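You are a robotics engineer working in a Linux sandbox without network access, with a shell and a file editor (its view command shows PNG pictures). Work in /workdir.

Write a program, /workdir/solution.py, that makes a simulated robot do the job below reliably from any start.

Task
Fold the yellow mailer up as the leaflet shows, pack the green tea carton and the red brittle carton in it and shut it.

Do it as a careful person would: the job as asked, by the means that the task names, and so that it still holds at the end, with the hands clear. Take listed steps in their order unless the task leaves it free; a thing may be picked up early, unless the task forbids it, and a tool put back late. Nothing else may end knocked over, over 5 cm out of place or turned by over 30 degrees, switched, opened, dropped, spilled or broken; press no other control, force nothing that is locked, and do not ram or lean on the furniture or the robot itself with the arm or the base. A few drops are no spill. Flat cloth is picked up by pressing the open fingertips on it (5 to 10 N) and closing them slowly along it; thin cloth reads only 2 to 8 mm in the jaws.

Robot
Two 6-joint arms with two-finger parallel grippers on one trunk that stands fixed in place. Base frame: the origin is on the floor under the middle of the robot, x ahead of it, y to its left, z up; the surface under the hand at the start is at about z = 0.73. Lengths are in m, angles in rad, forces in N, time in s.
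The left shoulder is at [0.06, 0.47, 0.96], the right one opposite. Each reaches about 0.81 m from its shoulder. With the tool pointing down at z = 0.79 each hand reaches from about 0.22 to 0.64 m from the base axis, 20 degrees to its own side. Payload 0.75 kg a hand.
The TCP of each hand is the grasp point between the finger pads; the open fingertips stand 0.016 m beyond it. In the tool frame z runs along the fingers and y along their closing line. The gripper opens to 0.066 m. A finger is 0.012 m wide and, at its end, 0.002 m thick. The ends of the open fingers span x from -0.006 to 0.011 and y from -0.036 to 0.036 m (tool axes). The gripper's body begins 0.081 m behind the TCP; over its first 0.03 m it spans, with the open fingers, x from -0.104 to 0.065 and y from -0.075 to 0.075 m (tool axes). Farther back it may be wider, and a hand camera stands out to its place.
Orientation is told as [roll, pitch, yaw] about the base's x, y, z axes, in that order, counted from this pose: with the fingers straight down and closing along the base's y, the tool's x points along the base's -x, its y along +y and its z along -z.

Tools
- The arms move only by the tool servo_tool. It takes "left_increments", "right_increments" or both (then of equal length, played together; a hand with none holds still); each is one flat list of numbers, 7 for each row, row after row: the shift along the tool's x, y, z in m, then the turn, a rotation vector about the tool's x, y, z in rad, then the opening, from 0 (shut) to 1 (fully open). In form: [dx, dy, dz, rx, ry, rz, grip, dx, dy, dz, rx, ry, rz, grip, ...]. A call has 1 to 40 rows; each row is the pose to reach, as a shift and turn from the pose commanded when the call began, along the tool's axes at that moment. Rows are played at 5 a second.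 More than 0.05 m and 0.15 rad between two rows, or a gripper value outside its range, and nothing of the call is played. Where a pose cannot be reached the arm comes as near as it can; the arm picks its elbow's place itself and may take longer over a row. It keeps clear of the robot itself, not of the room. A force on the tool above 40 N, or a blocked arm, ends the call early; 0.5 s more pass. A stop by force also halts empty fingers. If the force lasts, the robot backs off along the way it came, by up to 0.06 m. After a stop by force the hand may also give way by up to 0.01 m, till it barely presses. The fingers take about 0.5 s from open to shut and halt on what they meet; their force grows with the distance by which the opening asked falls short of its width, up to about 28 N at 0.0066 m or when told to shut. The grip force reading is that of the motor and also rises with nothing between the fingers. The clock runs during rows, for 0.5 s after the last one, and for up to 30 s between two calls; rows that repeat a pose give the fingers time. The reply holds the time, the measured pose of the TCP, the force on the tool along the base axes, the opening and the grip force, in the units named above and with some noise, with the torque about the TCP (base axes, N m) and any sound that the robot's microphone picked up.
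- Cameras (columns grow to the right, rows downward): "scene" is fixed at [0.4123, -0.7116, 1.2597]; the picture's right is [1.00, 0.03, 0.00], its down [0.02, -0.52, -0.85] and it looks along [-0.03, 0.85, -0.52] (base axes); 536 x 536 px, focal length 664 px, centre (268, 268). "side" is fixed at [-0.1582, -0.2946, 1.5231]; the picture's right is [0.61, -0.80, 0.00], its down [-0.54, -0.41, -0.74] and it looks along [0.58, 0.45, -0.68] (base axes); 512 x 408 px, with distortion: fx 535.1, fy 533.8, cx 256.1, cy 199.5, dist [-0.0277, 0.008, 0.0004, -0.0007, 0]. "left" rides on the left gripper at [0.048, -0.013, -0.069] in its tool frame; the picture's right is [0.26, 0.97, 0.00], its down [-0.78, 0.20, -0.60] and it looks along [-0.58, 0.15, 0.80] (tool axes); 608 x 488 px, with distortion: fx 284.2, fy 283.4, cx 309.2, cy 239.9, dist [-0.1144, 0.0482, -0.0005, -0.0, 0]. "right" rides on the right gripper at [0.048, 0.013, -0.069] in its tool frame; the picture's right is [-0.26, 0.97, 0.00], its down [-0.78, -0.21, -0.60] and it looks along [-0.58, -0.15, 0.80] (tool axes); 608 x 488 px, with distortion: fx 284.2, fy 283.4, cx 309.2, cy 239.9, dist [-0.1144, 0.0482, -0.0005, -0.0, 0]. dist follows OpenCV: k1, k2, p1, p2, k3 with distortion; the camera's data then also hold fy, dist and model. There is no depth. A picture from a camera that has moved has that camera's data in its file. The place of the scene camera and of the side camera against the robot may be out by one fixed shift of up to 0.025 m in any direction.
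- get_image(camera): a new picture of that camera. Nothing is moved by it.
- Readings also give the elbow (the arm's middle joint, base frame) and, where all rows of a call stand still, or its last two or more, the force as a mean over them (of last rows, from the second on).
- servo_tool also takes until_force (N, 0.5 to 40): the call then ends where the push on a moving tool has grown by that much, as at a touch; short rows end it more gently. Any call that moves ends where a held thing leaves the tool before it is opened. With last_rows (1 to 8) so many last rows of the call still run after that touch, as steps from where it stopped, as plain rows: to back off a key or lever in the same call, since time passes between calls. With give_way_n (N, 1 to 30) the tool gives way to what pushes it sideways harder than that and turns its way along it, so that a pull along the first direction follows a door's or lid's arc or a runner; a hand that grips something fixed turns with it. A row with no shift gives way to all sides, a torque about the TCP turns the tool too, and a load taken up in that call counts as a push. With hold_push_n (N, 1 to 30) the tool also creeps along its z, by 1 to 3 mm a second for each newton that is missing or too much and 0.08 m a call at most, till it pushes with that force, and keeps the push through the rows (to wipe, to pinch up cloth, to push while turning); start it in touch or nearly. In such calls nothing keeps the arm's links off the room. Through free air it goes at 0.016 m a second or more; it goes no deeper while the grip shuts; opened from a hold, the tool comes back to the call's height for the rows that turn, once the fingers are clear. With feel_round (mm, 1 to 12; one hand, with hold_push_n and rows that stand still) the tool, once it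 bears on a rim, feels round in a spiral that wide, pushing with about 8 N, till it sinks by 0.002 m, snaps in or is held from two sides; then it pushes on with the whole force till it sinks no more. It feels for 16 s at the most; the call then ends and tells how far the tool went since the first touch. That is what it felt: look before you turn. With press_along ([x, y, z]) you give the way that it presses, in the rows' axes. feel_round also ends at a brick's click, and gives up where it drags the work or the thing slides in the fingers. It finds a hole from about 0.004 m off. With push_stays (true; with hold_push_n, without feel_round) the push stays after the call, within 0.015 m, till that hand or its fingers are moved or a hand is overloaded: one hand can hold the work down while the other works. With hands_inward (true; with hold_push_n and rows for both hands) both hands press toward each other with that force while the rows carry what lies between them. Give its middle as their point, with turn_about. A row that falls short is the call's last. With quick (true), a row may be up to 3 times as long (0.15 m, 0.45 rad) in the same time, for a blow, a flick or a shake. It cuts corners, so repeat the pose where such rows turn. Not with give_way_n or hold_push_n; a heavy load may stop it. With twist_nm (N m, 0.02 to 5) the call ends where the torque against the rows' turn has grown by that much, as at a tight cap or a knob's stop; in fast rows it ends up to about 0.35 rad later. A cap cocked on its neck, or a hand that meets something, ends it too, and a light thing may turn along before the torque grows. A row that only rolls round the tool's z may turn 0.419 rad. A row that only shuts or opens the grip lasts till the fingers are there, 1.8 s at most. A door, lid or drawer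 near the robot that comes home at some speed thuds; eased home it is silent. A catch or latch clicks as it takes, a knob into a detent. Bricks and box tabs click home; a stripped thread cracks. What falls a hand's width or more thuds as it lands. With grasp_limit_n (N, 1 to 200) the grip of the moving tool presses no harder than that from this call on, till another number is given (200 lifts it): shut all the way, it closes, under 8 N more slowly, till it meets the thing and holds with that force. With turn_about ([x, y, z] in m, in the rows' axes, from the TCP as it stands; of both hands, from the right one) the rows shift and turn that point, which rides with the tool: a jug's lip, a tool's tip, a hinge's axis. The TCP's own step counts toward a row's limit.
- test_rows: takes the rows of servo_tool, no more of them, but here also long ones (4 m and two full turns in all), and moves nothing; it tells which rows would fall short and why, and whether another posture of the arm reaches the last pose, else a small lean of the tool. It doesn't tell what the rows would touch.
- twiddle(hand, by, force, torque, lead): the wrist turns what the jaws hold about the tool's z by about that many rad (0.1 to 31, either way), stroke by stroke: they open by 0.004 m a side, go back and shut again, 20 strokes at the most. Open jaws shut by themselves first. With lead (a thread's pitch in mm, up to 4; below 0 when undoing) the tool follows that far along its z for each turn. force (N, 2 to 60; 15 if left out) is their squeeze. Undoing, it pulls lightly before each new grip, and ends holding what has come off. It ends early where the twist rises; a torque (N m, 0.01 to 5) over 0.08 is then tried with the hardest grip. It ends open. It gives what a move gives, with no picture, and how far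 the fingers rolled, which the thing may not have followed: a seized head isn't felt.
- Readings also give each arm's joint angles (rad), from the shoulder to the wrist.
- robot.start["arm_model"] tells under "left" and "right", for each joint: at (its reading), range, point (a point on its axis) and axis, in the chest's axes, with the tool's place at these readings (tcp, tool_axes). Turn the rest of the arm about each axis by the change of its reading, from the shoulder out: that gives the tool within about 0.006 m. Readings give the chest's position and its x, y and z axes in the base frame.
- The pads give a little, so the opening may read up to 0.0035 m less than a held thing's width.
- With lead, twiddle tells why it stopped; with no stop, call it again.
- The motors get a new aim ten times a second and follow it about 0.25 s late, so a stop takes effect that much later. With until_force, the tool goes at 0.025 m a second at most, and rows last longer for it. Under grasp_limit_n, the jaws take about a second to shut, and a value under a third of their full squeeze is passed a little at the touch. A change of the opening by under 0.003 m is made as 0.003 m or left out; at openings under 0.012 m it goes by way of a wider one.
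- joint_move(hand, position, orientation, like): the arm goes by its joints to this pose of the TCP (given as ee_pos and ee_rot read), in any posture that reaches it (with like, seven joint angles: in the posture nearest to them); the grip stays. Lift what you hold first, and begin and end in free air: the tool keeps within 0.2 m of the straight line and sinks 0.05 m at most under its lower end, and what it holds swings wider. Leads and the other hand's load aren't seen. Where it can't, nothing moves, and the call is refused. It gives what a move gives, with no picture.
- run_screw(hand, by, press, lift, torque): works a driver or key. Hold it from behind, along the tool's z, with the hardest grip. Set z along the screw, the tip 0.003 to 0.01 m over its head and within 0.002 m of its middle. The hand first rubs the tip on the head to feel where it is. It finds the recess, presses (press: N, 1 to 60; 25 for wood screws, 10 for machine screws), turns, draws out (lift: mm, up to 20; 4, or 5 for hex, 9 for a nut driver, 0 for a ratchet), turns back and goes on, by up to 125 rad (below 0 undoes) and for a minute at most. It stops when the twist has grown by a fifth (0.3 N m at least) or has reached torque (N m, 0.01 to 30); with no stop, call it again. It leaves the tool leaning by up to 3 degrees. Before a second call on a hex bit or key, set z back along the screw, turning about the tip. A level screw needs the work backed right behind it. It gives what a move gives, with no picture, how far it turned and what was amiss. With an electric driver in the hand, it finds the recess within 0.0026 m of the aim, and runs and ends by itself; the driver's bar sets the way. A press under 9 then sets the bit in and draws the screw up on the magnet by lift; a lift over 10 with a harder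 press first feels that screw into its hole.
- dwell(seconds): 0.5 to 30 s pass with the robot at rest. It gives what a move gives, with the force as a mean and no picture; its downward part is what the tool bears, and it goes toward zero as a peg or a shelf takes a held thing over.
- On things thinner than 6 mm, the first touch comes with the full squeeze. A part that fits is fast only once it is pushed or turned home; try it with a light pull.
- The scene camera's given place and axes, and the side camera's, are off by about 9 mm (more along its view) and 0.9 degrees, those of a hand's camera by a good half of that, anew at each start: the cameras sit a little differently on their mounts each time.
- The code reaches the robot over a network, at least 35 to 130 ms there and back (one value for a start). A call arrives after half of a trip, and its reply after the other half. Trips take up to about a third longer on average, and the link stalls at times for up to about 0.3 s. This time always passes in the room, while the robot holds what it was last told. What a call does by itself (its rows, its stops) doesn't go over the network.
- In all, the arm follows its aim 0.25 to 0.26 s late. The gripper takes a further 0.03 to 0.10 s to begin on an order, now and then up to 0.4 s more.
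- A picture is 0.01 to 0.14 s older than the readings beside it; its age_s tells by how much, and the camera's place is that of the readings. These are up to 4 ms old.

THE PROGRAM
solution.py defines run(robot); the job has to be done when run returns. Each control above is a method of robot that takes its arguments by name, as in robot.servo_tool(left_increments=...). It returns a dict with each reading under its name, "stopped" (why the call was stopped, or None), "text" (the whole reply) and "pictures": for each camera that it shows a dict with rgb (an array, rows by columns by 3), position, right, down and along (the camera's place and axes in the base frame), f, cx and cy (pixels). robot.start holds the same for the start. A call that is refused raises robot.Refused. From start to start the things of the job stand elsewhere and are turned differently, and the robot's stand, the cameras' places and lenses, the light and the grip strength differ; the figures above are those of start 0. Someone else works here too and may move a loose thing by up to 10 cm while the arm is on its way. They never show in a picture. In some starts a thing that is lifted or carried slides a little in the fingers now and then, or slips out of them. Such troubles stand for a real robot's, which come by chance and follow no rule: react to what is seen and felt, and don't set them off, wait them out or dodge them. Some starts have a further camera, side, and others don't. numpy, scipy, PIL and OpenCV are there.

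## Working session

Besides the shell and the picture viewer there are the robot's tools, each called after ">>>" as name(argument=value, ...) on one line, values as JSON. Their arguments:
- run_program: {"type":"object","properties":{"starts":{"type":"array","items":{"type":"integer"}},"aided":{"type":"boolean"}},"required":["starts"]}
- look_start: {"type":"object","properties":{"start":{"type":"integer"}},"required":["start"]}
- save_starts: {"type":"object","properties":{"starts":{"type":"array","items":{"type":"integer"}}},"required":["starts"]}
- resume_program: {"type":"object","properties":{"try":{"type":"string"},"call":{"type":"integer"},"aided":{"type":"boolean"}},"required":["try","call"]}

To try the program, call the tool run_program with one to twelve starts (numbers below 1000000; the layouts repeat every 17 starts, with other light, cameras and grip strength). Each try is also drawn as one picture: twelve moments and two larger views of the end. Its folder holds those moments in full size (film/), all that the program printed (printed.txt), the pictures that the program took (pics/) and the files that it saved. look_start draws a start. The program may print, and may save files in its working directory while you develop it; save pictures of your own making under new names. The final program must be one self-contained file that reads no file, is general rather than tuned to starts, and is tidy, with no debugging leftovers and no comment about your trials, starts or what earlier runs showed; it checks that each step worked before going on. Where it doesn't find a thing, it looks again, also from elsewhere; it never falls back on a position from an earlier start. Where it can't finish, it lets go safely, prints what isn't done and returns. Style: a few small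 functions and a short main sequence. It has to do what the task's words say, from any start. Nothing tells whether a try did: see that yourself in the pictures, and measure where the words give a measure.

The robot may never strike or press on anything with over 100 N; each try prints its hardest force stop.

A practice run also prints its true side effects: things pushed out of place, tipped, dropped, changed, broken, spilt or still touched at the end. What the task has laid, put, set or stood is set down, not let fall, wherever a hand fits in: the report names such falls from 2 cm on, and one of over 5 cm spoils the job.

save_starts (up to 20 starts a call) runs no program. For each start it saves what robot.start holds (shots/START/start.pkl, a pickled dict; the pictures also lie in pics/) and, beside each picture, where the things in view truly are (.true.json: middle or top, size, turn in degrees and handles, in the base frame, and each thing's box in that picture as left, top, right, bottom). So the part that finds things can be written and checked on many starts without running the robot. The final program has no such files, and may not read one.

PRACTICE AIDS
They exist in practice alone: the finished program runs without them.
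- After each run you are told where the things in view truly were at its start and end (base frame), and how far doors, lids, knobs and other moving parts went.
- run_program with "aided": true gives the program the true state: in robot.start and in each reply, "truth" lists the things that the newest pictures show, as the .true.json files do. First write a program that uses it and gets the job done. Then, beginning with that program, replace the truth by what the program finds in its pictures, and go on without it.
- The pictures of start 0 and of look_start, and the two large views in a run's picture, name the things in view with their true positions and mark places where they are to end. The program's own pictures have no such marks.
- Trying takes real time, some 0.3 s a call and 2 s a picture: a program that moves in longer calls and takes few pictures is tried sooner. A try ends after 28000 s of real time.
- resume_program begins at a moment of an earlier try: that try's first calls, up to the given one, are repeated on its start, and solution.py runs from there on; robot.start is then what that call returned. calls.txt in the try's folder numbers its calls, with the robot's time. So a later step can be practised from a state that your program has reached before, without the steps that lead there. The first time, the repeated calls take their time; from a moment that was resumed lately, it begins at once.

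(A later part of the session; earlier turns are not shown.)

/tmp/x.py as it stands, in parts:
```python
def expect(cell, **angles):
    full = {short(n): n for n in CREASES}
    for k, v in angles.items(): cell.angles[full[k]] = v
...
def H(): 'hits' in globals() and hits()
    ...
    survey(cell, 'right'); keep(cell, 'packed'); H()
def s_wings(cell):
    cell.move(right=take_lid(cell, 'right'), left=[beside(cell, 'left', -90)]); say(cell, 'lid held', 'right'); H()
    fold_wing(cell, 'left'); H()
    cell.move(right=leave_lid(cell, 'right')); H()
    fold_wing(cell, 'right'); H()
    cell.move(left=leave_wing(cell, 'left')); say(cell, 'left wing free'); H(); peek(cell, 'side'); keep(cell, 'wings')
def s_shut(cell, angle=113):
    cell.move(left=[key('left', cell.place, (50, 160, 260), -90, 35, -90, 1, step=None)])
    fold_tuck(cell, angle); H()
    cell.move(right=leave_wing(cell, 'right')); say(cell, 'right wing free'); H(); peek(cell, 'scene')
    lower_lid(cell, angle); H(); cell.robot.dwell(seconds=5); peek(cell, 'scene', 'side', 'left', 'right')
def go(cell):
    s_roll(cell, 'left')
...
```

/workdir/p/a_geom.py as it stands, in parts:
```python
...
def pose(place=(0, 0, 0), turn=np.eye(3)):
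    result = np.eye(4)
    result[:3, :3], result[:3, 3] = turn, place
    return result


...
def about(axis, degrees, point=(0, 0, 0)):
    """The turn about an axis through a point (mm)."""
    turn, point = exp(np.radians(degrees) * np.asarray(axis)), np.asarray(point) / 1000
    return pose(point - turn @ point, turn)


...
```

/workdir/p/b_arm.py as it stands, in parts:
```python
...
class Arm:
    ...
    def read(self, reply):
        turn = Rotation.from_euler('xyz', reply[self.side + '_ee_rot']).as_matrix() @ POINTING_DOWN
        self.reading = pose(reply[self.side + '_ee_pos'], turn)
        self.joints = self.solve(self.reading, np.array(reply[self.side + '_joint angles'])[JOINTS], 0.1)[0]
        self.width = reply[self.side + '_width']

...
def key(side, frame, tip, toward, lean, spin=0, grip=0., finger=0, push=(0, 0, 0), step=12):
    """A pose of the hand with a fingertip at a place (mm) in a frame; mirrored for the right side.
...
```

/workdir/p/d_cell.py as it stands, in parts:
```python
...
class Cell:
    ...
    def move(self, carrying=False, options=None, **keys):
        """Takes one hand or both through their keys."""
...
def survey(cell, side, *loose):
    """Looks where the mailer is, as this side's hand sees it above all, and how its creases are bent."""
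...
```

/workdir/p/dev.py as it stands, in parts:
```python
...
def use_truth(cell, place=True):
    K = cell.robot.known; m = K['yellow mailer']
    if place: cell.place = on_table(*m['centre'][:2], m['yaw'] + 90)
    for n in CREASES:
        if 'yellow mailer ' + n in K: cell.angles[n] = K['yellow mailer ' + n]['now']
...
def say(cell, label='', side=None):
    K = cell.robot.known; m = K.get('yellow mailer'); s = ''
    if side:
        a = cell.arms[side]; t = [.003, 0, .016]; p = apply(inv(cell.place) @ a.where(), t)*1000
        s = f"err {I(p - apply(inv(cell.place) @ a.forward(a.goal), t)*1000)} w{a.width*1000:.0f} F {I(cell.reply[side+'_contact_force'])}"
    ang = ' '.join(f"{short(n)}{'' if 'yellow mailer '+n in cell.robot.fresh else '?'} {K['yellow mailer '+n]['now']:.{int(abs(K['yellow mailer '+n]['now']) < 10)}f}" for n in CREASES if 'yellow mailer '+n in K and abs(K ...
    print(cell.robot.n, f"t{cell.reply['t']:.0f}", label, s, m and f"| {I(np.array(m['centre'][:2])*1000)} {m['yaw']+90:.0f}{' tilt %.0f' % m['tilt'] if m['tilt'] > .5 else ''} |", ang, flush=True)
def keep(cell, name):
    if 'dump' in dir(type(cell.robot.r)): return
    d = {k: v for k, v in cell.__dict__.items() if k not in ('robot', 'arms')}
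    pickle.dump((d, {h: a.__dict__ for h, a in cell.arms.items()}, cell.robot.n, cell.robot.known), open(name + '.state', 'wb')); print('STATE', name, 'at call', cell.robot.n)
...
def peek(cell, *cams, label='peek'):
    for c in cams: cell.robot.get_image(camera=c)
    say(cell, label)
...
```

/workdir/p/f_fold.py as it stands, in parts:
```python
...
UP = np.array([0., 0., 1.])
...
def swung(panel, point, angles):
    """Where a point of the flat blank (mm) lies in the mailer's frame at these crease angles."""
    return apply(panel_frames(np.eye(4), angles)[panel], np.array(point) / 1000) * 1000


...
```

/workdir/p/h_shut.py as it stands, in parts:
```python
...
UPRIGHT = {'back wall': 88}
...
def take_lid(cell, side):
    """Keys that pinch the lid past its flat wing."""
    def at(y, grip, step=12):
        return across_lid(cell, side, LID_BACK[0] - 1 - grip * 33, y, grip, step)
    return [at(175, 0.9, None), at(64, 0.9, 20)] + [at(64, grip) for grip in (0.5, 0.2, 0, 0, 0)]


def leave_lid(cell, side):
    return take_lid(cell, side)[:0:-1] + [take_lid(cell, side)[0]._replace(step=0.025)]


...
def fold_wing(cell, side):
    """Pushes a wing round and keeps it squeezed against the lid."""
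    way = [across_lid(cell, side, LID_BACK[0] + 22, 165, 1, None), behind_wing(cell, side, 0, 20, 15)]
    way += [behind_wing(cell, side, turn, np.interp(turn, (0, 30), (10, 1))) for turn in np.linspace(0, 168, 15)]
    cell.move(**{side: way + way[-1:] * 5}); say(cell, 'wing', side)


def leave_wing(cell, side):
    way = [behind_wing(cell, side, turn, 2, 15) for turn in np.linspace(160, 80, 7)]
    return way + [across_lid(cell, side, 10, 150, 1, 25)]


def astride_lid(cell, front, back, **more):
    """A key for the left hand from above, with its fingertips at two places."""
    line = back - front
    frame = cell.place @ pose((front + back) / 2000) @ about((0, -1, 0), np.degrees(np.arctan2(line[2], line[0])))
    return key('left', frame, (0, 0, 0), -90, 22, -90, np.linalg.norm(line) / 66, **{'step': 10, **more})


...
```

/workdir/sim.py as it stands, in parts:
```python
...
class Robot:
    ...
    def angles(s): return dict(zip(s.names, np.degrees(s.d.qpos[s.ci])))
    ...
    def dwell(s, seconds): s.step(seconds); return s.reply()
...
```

View /workdir/v/s1.png

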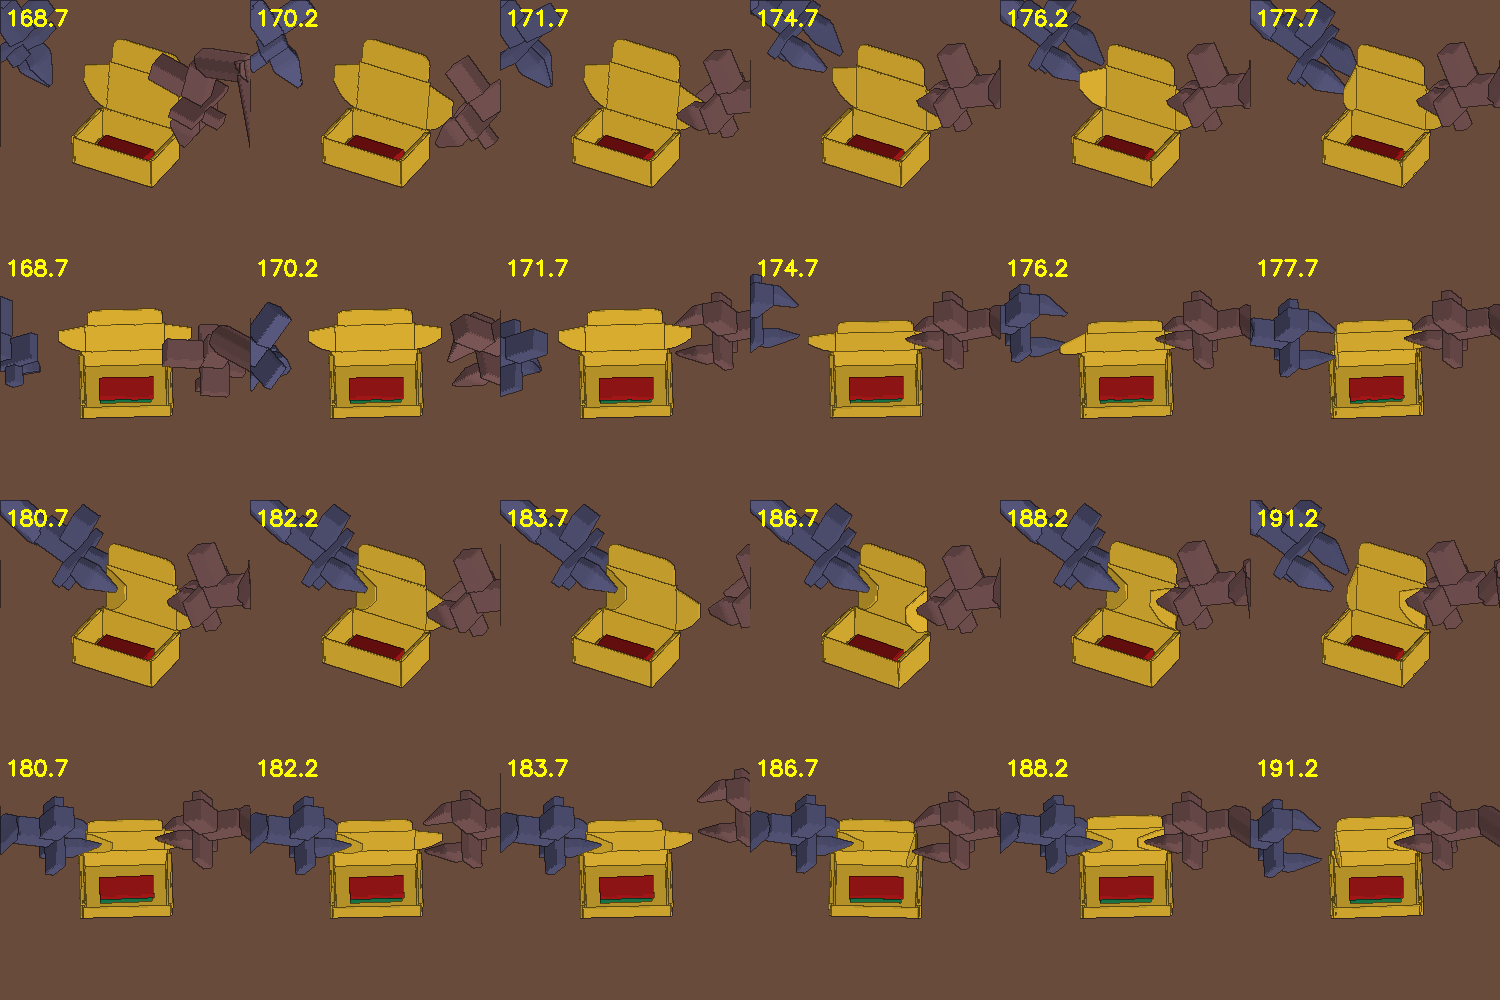

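View /workdir/v/s.png

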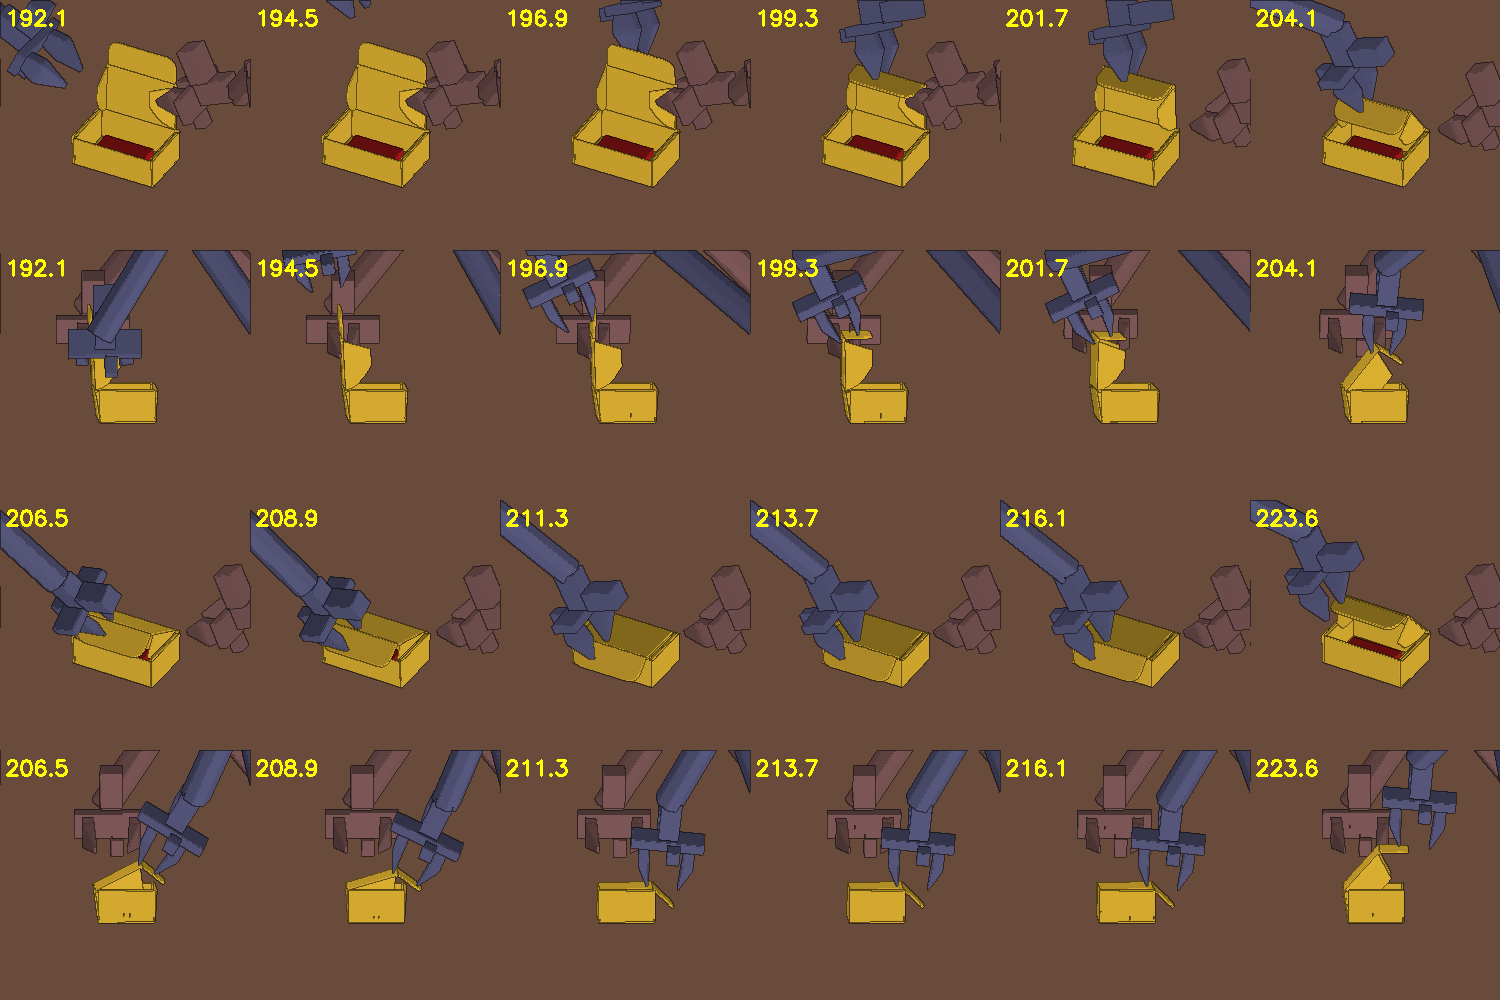

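```bash
cd /workdir && python3 - <<'E'
s = open('p/h_shut.py').read()
a = s.index('def astride_lid')
s = s[:a] + '''def over_lid(cell, tip, finger, tilt, width, **more):
    """A key for the left hand from above, jaws along x, with the front (1) or back (-1) fingertip at a place."""
    frame = cell.place @ pose(tip / 1000) @ about((0, -1, 0), tilt)
    return key('left', frame, (finger * width / 2, 0, 0), -90, 22, -90, width / 66, **{'step': 10, **more})


def fold_tuck(cell):
    def at(turn, gap=1., rise=0., **more):
        tip = swung('tuck flap', (272, 15, -gap), {**UPRIGHT, 'tuck flap': turn})
        return over_lid(cell, tip + UP * rise, 1, -15, 66, **more)
    way = [at(0, 16, 45, step=None), at(0, 16, step=15)] + [at(turn) for turn in np.linspace(0, 104, 11)]
    cell.move(left=way); say(cell, 'tuck', 'left')
    cell.move(left=[at(turn, 3, step=20) for turn in (80, 60, 40)] + [at(40, 3, 50, step=25)])


def behind_box(cell, x=0., y=0., **more):
    return key('right', cell.place, (60 + x, 20 + y, 54), -120, 62, -108, **more)


def lower_lid(cell, deepest=116):
    """Steers the tuck flap in behind the front wall with one fingertip and presses the lid home with the other."""
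    def on_tuck(lid, tuck, tilt, width, gap=1., **more):
        return over_lid(cell, swung('tuck flap', (272, 5, -gap), {**UPRIGHT, 'lid': lid, 'tuck flap': tuck}), 1, tilt, width, **more)

    def on_lid(lid, tilt, width, **more):
        return over_lid(cell, swung('lid', (193, 5, 0), {**UPRIGHT, 'lid': lid}), -1, tilt, width, **more)
    lid, tuck = cell.angles['lid'] + cell.angles['back wall'] - 88, cell.angles['tuck flap']
    cell.move(left=[on_tuck(lid, tuck, -5, 66, 45, step=None), on_tuck(lid, tuck, -5, 66, 8, step=15)],
              right=[behind_box(cell, 40, 130, step=None), behind_box(cell, 18, 20, step=25), behind_box(cell, step=6)]); say(cell, 'backed', 'right')
    steps = np.linspace(0, 1, 13)
    way = [on_tuck(lid + part * (54 - lid), tuck + np.interp(part, (0, 0.5, 1), (0, 0.65, 1)) * (deepest - tuck), -5 + 30 * part, 66 - 14 * part) for part in steps]
    cell.move(left=way); say(cell, 'half', 'left')
    cell.move(left=[on_tuck(60, deepest, 30, 48, step=6), on_tuck(67, deepest - 3, 33, 44, step=6)]); say(cell, 'in', 'left')
    cell.move(left=[on_lid(68, 24, 50), on_lid(74, 14, 62), on_lid(84, 6, 66), on_lid(92, 0, 66)]); say(cell, 'down', 'left')
    cell.move(left=[on_lid(92, 0, 66, push=-UP * 6)] * 25); say(cell, 'pressed', 'left')
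    cell.move(left=[on_lid(92, 0, 66), on_lid(84, 0, 66, step=4), on_lid(50, 0, 66), on_lid(20, 0, 66, step=25)]); say(cell, 'off', 'left')
    cell.move(right=[behind_box(cell, 18, 20, step=8), behind_box(cell, 40, 130, step=25)]); say(cell, 'clear')
'''
open('p/h_shut.py', 'w').write(s)
s = open('p/x18.py').read()
a = s.index('def s_wings'); b = s.index('def go')
s = s[:a] + '''def s_wings(cell):
    cell.move(right=take_lid(cell, 'right'), left=[key('left', cell.place, (50, 160, 260), -90, 35, -90, 1, step=None)]); say(cell, 'lid held', 'right'); H()
    fold_tuck(cell); cell.move(left=[key('left', cell.place, (60, 190, 240), -90, 45, -90, 1, step=None)]); H()
    fold_wing(cell, 'left'); H()
    cell.move(right=leave_lid(cell, 'right')); H()
    fold_wing(cell, 'right'); H()
    cell.move(left=leave_wing(cell, 'left'), right=leave_wing(cell, 'right')); say(cell, 'wings free'); H()
    cell.move(left=[key('left', cell.place, (-20, 170, 240), -90, 35, -90, 1, step=None)])
    expect(cell, LLW=95, RLW=95, TF=50, lid=3); survey(cell, 'left'); keep(cell, 'wings')
def s_shut(cell, angle=116):
    use_truth(cell, False); lower_lid(cell, angle); H(); cell.robot.dwell(seconds=5); peek(cell, 'scene', 'side', 'left', 'right')
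''' + s[b:]
open('p/x18.py', 'w').write(s)
E
cat p/x13.py p/x18.py > /tmp/x.py; time python3 rep.py /tmp/x.py "load('packed'); s_wings(cell); save('wings'); r.film(1.2); s_shut(cell); sheet.update(k=12,views=[(-150,35),(90,5)])" | cut -c1-260
```

```text
1 t174 lid held err 2,-1,0 w2 F -10,-10,6 | 349,62 1 | FW 86 BW 82 lid 8.4 LFE 89 LBE 89 LOW 89 LWT 91 LIW 89 RFE 89 RBE 89 ROW 89 RWT 90 RIW 89
   HITS RLW/r.f 0 lid/r.f 29
2 t178 tuck err 3,1,5 w66 F 1,2,10 | 348,63 1 | TF 96
   HITS lid/r.f 28 TF/l.f 4
5 t189 wing err 6,8,-1 w13 F -12,14,9 | 352,58 2 | TF 49 LLW 162
   HITS lid/r.f 27 LLW/l.f 6 lid/l.f 5
   HITS lid/l.f 5 lid/r.f 14 LLW/l.f 4 r.cam/RLW ~3mm
7 t198 wing err 6,-7,-2 w13 F -12,-16,7 | 347,56 2 | lid 4.5 RLW 166
   HITS lid/l.f 6 LLW/l.f 7 RLW/r.f 8 lid/r.f 2
8 t200 wings free  | 346,59 3 | lid 1.2 LLW 99 RLW 93
   HITS lid/l.f 2 lid/r.f 4 LLW/l.f 3 RLW/r.f 4
13   SEE 199 0.62 345,59,2 moved -6,-2,1 vs 0,0,0 LWT 103(90) LIW 83(89)Traceback (most recent call last):
  File "/workdir/rep.py", line 30, in <module>
    try: exec(sys.argv[2])
         ~~~~^^^^^^^^^^^^^
  File "<string>", line 1, in <module>
  File "/tmp/x.py", line 70, in s_shut
    use_truth(cell, False); lower_lid(cell, angle); H(); cell.robot.dwell(seconds=5); peek(cell, 'scene', 'side', 'left', 'right')
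                            ~~~~~~~~~^^^^^^^^^^^^^
  File "/workdir/p/h_shut.py", line 69, in lower_lid
    cell.move(left=[on_tuck(lid, tuck, -5, 66, 45, step=None), on_tuck(lid, tuck, -5, 66, 8, step=15)],
    ~~~~~~~~~^^^^^^^^^^^^^^^^^^^^^^^^^^^^^^^^^^^^^^^^^^^^^^^^^^^^^^^^^^^^^^^^^^^^^^^^^^^^^^^^^^^^^^^^^^
              right=[behind_box(cell, 40, 130, step=None), behind_box(cell, 18, 20, step=25), behind_box(cell, step=6)]); say(cell, 'backed', 'right')
              ^^^^^^^^^^^^^^^^^^^^^^^^^^^^^^^^^^^^^^^^^^^^^^^^^^^^^^^^^^^^^^^^^^^^^^^^^^^^^^^^^^^^^^^^^^^^^^^^^^^^^^^^^^
  File "/workdir/p/d_cell.py", line 24, in move
    routes = {side: self.arms[side].route(way) for side, way in keys.items()}
                    ~~~~~~~~~~~~~~~~~~~~~^^^^^
  File "/workdir/p/b_arm.py", line 96, in route
    raise Trouble(f'the {self.side} hand cannot reach {key.pose[:3, 3].round(3)}')
Trouble: the right hand cannot reach [0.4 0.  0.8]

real	0m11.169s
user	0m12.173s
sys	0m0.191s
```

```bash
cd /workdir && python3 rep.py /tmp/e.py "
load('wings')
for P in (on_table(.345,.06,0), on_table(.32,.06,0), on_table(.33,.03,0)):
 for lean in (50,60,70):
  for y in (20,45):
    print(I(P[:2,3]*1000), lean, y, [margin(cell,'right',[key('right', P, (60,y,54), tw, lean, sp)]) for tw in (-105,-112,-120) for sp in (-108,180)])
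"
```

```text
345,60 50 20 ['0.28j1', '0.27j1', '0.21j1', '0.20j1', '0.13j1', '0.11j1']
345,60 50 45 ['0.32j1', '0.32j1', '0.27j1', '0.26j1', '0.19j1', '0.18j1']
345,60 60 20 ['0.24j1', '0.23j1', '0.17j1', '0.16j1', '0.08j1', '0.06j1']
345,60 60 45 ['0.28j1', '0.27j1', '0.22j1', '0.21j1', '0.14j1', '0.12j1']
345,60 70 20 ['0.17j1', '0.16j1', '0.11j1', '0.09j1', '0.00j1', None]
345,60 70 45 ['0.21j1', '0.20j1', '0.15j1', '0.14j1', '0.06j1', '0.05j1']
320,60 50 20 ['0.33j1', '0.32j1', '0.28j1', '0.27j1', '0.20j1', '0.19j1']
320,60 50 45 ['0.38j1', '0.37j1', '0.33j1', '0.32j1', '0.26j1', '0.25j1']
320,60 60 20 ['0.29j1', '0.28j1', '0.23j1', '0.22j1', '0.15j1', '0.14j1']
320,60 60 45 ['0.33j1', '0.32j1', '0.28j1', '0.27j1', '0.20j1', '0.19j1']
320,60 70 20 ['0.22j1', '0.21j1', '0.16j1', '0.15j1', '0.08j1', '0.07j1']
320,60 70 45 ['0.26j1', '0.25j1', '0.20j1', '0.19j1', '0.13j1', '0.12j1']
330,30 50 20 ['0.37j1', '0.36j1', '0.31j1', '0.30j1', '0.24j1', '0.23j1']
330,30 50 45 ['0.41j1', '0.40j1', '0.36j1', '0.35j1', '0.29j1', '0.28j1']
330,30 60 20 ['0.32j1', '0.31j1', '0.26j1', '0.25j1', '0.19j1', '0.18j1']
330,30 60 45 ['0.35j1', '0.34j1', '0.30j1', '0.29j1', '0.23j1', '0.22j1']
330,30 70 20 ['0.25j1', '0.24j1', '0.19j1', '0.18j1', '0.11j1', '0.10j1']
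330,30 70 45 ['0.28j1', '0.27j1', '0.23j1', '0.22j1', '0.15j1', '0.14j1']
```

```bash
cd /workdir && sed -i "s/(60 + x, 20 + y, 54), -120, 62, -108/(60 + x, 25 + y, 52), -115, 58, -108/; s/behind_box(cell, 40, 130/behind_box(cell, 25, 130/g; s/behind_box(cell, 18, 20/behind_box(cell, 14, 10/g" p/h_shut.py; time python3 rep.py /tmp/x.py "load('wings'); r.film(1.2); s_shut(cell); sheet.update(k=12,views=[(-150,35),(90,5)])" | cut -c1-260
```

```text
1 t205 backed err 2,-1,1 w-2 F 21,14,-7 | 338,63 1 | FW 86 BW 82 lid 3.6 TF 49 LFE 89 LBE 89 LOW 89 LWT 91 LIW 89 LLW 99 RFE 89 RBE 89 ROW 89 RWT 90 RIW 89 RLW 93
2 t210 half err -5,0,-1 w52 F -2,3,11 | 338,62 1 | lid 65 TF 108
3 t212 in err -3,0,0 w45 F -2,3,12 | 339,61 1 | lid 77 TF 105
4 t214 down err 2,0,2 w66 F -10,12,8 | 337,61 0 | FW 81 lid 98 TF 80
5 t219 pressed err -2,1,-2 w66 F -6,6,11 | 330,62 0 | BW 80 lid 103 TF 75 LWT 88 LIW 92 RWT 87 RIW 92
6 t222 off err 0,0,0 w66 F -12,11,2 | 328,62 0 | lid 96 TF 80
7 t224 clear  | 325,62 -0 | 
   HITS lid/r.f 1 r.rail/RLW ~12mm TF/l.f 4 BW/r.f 3 lid/l.f 18 FW/l.f 2 r.cam/mugs ~9mm
12 t224 peek  | 318,64 -1 | 
   HITS r.cam/mugs ~9mm
real	0m11.973s
user	0m12.761s
sys	0m0.159s
```

View /workdir/v/s.png

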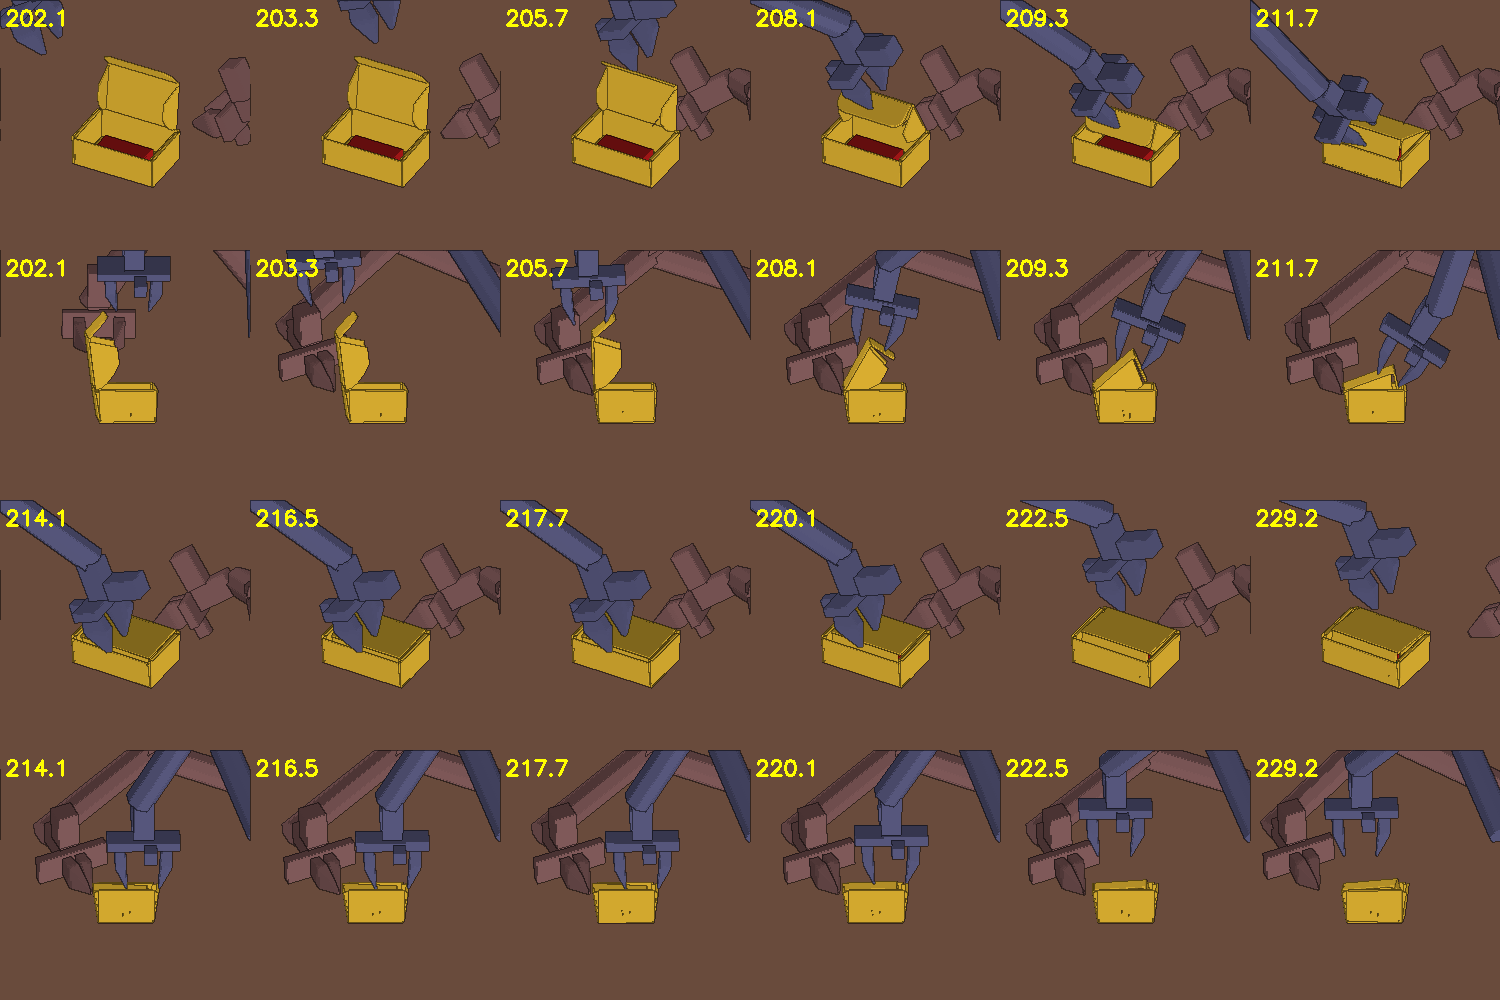

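```bash
cd /workdir
./mkp p/x13.py p/x18.py
```

```text
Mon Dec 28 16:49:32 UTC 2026
```

>>> resume_program(try="038_start9", call=146, aided=true)

```text
start 9: the program crashed; ended at 449 s after 68 calls; force stops 0; side effects: none; picture: runs/041_start9/film.png
truly, at the start (base frame, m): yellow mailer middle [0.336, 0.109, 0.731], turned -79.0 degrees; green tea carton middle [0.443, 0.508, 0.739], turned 117.0 degrees; yellow mailer inside top [0.34, 0.11, 0.733], turned -79.0 degrees; red brittle carton middle [0.402, -0.184, 0.738], turned 43.0 degrees; yellow mailer right front ear middle [0.272, -0.02, 0.731], turned to -0.0 degrees (shut 90.0, open 0.0); yellow mailer right outer wall middle [0.361, -0.014, 0.731], turned to -0.0 degrees (shut 90.0, open 0.0); yellow mailer front wall middle [0.249, 0.093, 0.731], turned to 0.0 degrees (shut 90.0, open 0.0); yellow mailer right wall top middle [0.367, -0.049, 0.731], turned to 0.0 degrees (shut 90.0, open 0.0); yellow mailer right inner wall middle [0.374, -0.084, 0.731], turned to 0.0 degrees (shut 90.0, open 0.0); yellow mailer right back ear middle [0.444, 0.013, 0.731], turned to 0.0 degrees (shut 90.0, open 0.0); yellow mailer back wall middle [0.424, 0.127, 0.731], turned to -0.0 degrees (shut 90.0, open 0.0); yellow mailer left front ear middle [0.228, 0.206, 0.731], turned to -0.0 degrees (shut 90.0, open 0.0); yellow mailer left inner wall middle [0.299, 0.303, 0.731], turned to 0.0 degrees (shut 90.0, open 0.0); yellow mailer left outer wall middle [0.312, 0.233, 0.731], turned to -0.0 degrees (shut 90.0, open 0.0); yellow mailer left wall top middle [0.305, 0.268, 0.731], turned to 0.0 degrees (shut 90.0, open 0.0); yellow mailer right lid wing middle [0.53, 0.039, 0.731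], turned to 0.0 degrees (shut 90.0, open 0.0)
truly, at the end (base frame, m): yellow mailer middle [0.404, 0.148, 0.788], turned -81.0 degrees; green tea carton middle [0.443, 0.508, 0.739], turned 117.0 degrees; yellow mailer inside top [0.405, 0.148, 0.784], turned -81.0 degrees; red brittle carton middle [0.329, -0.111, 0.738], turned 90.0 degrees; yellow mailer left outer wall middle [0.406, 0.268, 0.789], turned to 41.7 degrees (shut 90.0, open 0.0); yellow mailer left wall top middle [0.427, 0.296, 0.789], turned to 50.7 degrees (shut 90.0, open 0.0); yellow mailer left inner wall middle [0.447, 0.269, 0.79], turned to 63.4 degrees (shut 90.0, open 0.0); yellow mailer front wall middle [0.434, 0.153, 0.846], turned to 88.5 degrees (shut 90.0, open 0.0); yellow mailer left back ear middle [0.421, 0.243, 0.757], turned to 88.3 degrees (shut 90.0, open 0.0); yellow mailer back wall middle [0.438, 0.154, 0.731], turned to 88.1 degrees (shut 90.0, open 0.0); yellow mailer left lid wing middle [0.506, 0.273, 0.732], turned to 1.0 degrees (shut 90.0, open 0.0); yellow mailer right outer wall middle [0.451, 0.061, 0.789], turned to 89.6 degrees (shut 90.0, open 0.0); yellow mailer right inner wall middle [0.451, 0.068, 0.789], turned to 95.0 degrees (shut 90.0, open 0.0); banded cup middle [0.282, -0.324, 0.762], turned -174.0 degrees; banded mug middle [0.389, -0.324, 0.77], turned -174.0 degrees; yellow mailer lid middle [0.524, 0.168, 0.732], turned to 0.5 degrees (shut 90.0, open 0.0)
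truly, parts that move: yellow mailer right front ear turns from 90 (shut) to 0 (open) degrees: -0 at the start, -17 to 153.5 on the way, 89.5 at the end; yellow mailer right outer wall turns from 90 (shut) to 0 (open) degrees: -0 at the start, -0 to 90.4 on the way, 89.6 at the end; yellow mailer front wall turns from 90 (shut) to 0 (open) degrees: 0 at the start, 0 to 90.2 on the way, 88.5 at the end; yellow mailer right wall top turns from 90 (shut) to 0 (open) degrees: 0 at the start, 0 to 84.4 on the way, 84.3 at the end; yellow mailer right inner wall turns from 90 (shut) to 0 (open) degrees: 0 at the start, 0 to 107.5 on the way, 95 at the end; yellow mailer right back ear turns from 90 (shut) to 0 (open) degrees: 0 at the start, -1 to 150.5 on the way, 89.5 at the end; yellow mailer back wall turns from 90 (shut) to 0 (open) degrees: -0 at the start, -0 to 88.1 on the way, 88.1 at the end; yellow mailer left front ear turns from 90 (shut) to 0 (open) degrees: -0 at the start, -0 to 90.9 on the way, 86.1 at the end
Traceback (most recent call last):
  File "solution.py", line 1286, in run
    quiet(); go(back(robot, '/workdir/runs/038_start9/left_raised.state'))
             ~~^^^^^^^^^^^^^^^^^^^^^^^^^^^^^^^^^^^^^^^^^^^^^^^^^^^^^^^^^^^
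  File "solution.py", line 1284, in go
    s_ears(cell, 'right'); s_raise(cell, 'right'); s_roll(cell, 'right'); s_pack(cell); s_wings(cell); s_shut(cell)
                                                                          ~~~~~~^^^^^^
  File "solution.py", line 1267, in s_pack
    slide_box(cell, 'left', on_table(.355, .06, 0)); cell.move(left=leave_front_wall(cell, 'left') + [beside(cell, 'left')]); survey(cell, 'left'); keep(cell, 'box'); H()
                                                                                                                              ~~~~~~^^^^^^^^^^^^^^
  File "solution.py", line 687, in survey
    raise Trouble('the mailer is not seen clearly')
<run_path>.Trouble: the mailer is not seen clearly
```

```bash
cd /workdir && cat runs/041_start9/log.txt
```

```text
151   SEE 176 0.64 377,117,-2 moved 0,-1,0 vs 3,-3,0 LWT 6(10) LIW 5(1) RFE -16
152 t313 back held err -2,1,1 w2 F 9,6,4 | 372,118 -2 | FW 87 BW 88 LFE? 89 LBE? 92 LOW? 47 LWT 10 RFE -17
154 t327 squeeze err 4,-4,8 w8 F -3,2,4 | 371,117 -2 | LBE 90 LOW 90 LWT 71 LIW 109
155 t329 out err 1,0,2 w27 F 0,2,-4 | 371,117 -2 | 
156 t332 seat 6 err 1,1,4 w0 F -5,0,14 | 371,117 -2 | 
157 t332 seat 12 err 2,1,4 w0 F -8,3,16 | 371,117 -2 | 
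158 t333 seat 18 err 2,1,4 w0 F -7,0,22 | 371,117 -2 | 
159 t334 seat 24 err 3,1,4 w0 F -12,2,27 | 371,117 -2 | 
160 t336 out err 2,1,1 w0 F 5,-4,-2 | 371,117 -2 | 
164   SEE 82 0.57 375,114,-2 moved -2,-3,0 vs 4,-3,0 BW 82(88) LWT 89(70) LIW 91(109)
STATE left_done at call 164
165 t344 let go  | 369,117 -2 | 
166 t352 pinch err 3,2,1 w2 F 1,-2,12 | 375,116 -3 | 
168 t362 ear over err -3,2,2 w0 F -5,-6,5 | 375,116 -3 | BW 82 LOW 85 LWT 53 LIW 75 RBE 150
169 t365 back err 0,1,0 w0 F 5,6,-6 | 375,116 -3 | RBE 87
171 t378 ear over err 4,0,2 w0 F -2,-6,3 | 375,116 -3 | RFE 154
172 t380 front err 0,0,1 w0 F 4,4,-5 | 375,116 -3 | RFE 89
176   SEE 133 0.59 378,115,-3 moved 3,1,-1 vs 3,-1,0 LOW 86 LWT 87(53) LIW 91(75)
STATE right_ears at call 176
178 t386 lifted err -2,2,3 w66 F -4,-5,5 | 378,154 -3 tilt 7 | LIW 73
179 t389 down err -1,3,3 w66 F -4,-5,3 | 380,118 -2 | LIW 76 ROW 9.3 RWT 4.6 RIW 4.0
180 t396 up err 3,-2,2 w66 F -6,-11,3 | 380,118 -2 | RBE 90 ROW 90 RWT 27 RIW 12
185   SEE 55 0.47 383,115,-2 moved 5,0,1 vs 3,-2,0 LFE 92(89) LWT 88(52) LIW 91(76) RBE 85(90) ROW 48(90) RWT 6(12) RIW 6(1)
STATE right_raised at call 185
187 t413 squeeze err 5,2,6 w8 F -3,-6,1 | 380,118 -2 | RWT 73 RIW 108
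188 t416 out err -2,-2,-4 w27 F 0,-2,-5 | 380,118 -2 | 
TEXT 189 ['heard: click, click']
189 t418 seat 6 err 0,0,4 w0 F -7,-8,12 | 380,118 -2 | RWT 80 RIW 99
190 t419 seat 12 err 0,0,4 w0 F -4,5,18 | 380,118 -2 | 
191 t420 seat 18 err 0,0,4 w0 F -11,-4,20 | 380,118 -2 | RWT 84 RIW 96
192 t421 seat 24 err 0,0,4 w0 F -11,-4,25 | 380,118 -2 | 
193 t423 out err -1,2,-3 w0 F 6,14,-3 | 380,118 -2 | 
197   SEE 104 0.56 385,116,-2 moved 2,1,0 vs 5,-2,0 BW 86(84) LWT 87(53) LIW 91(75) RBE 79(90) RWT 92(84) RIW 90(95)
STATE right_done at call 197
205 t434 gripped err -3,3,-3 w41 F -4,-4,2 | 380,118 -2 | BW 86
     red 561,-130,730 0 true 557,-125,739 0 tilt 0
207 t440 set err -2,1,0 w41 F 0,-1,2 | 380,118 -2 | 
     red 335,-115,730 90 true 329,-111,738 90 tilt 0
214   SEE -16 0.24 507,126,-80 moved 152,66,-80 vs 103,-22,-89 BW 93(88) LFE 92(86) LOW 84(42) LWT 87(51) LIW 91(63) RBE 83(90) RWT 92(84) RIW 90(95)
```

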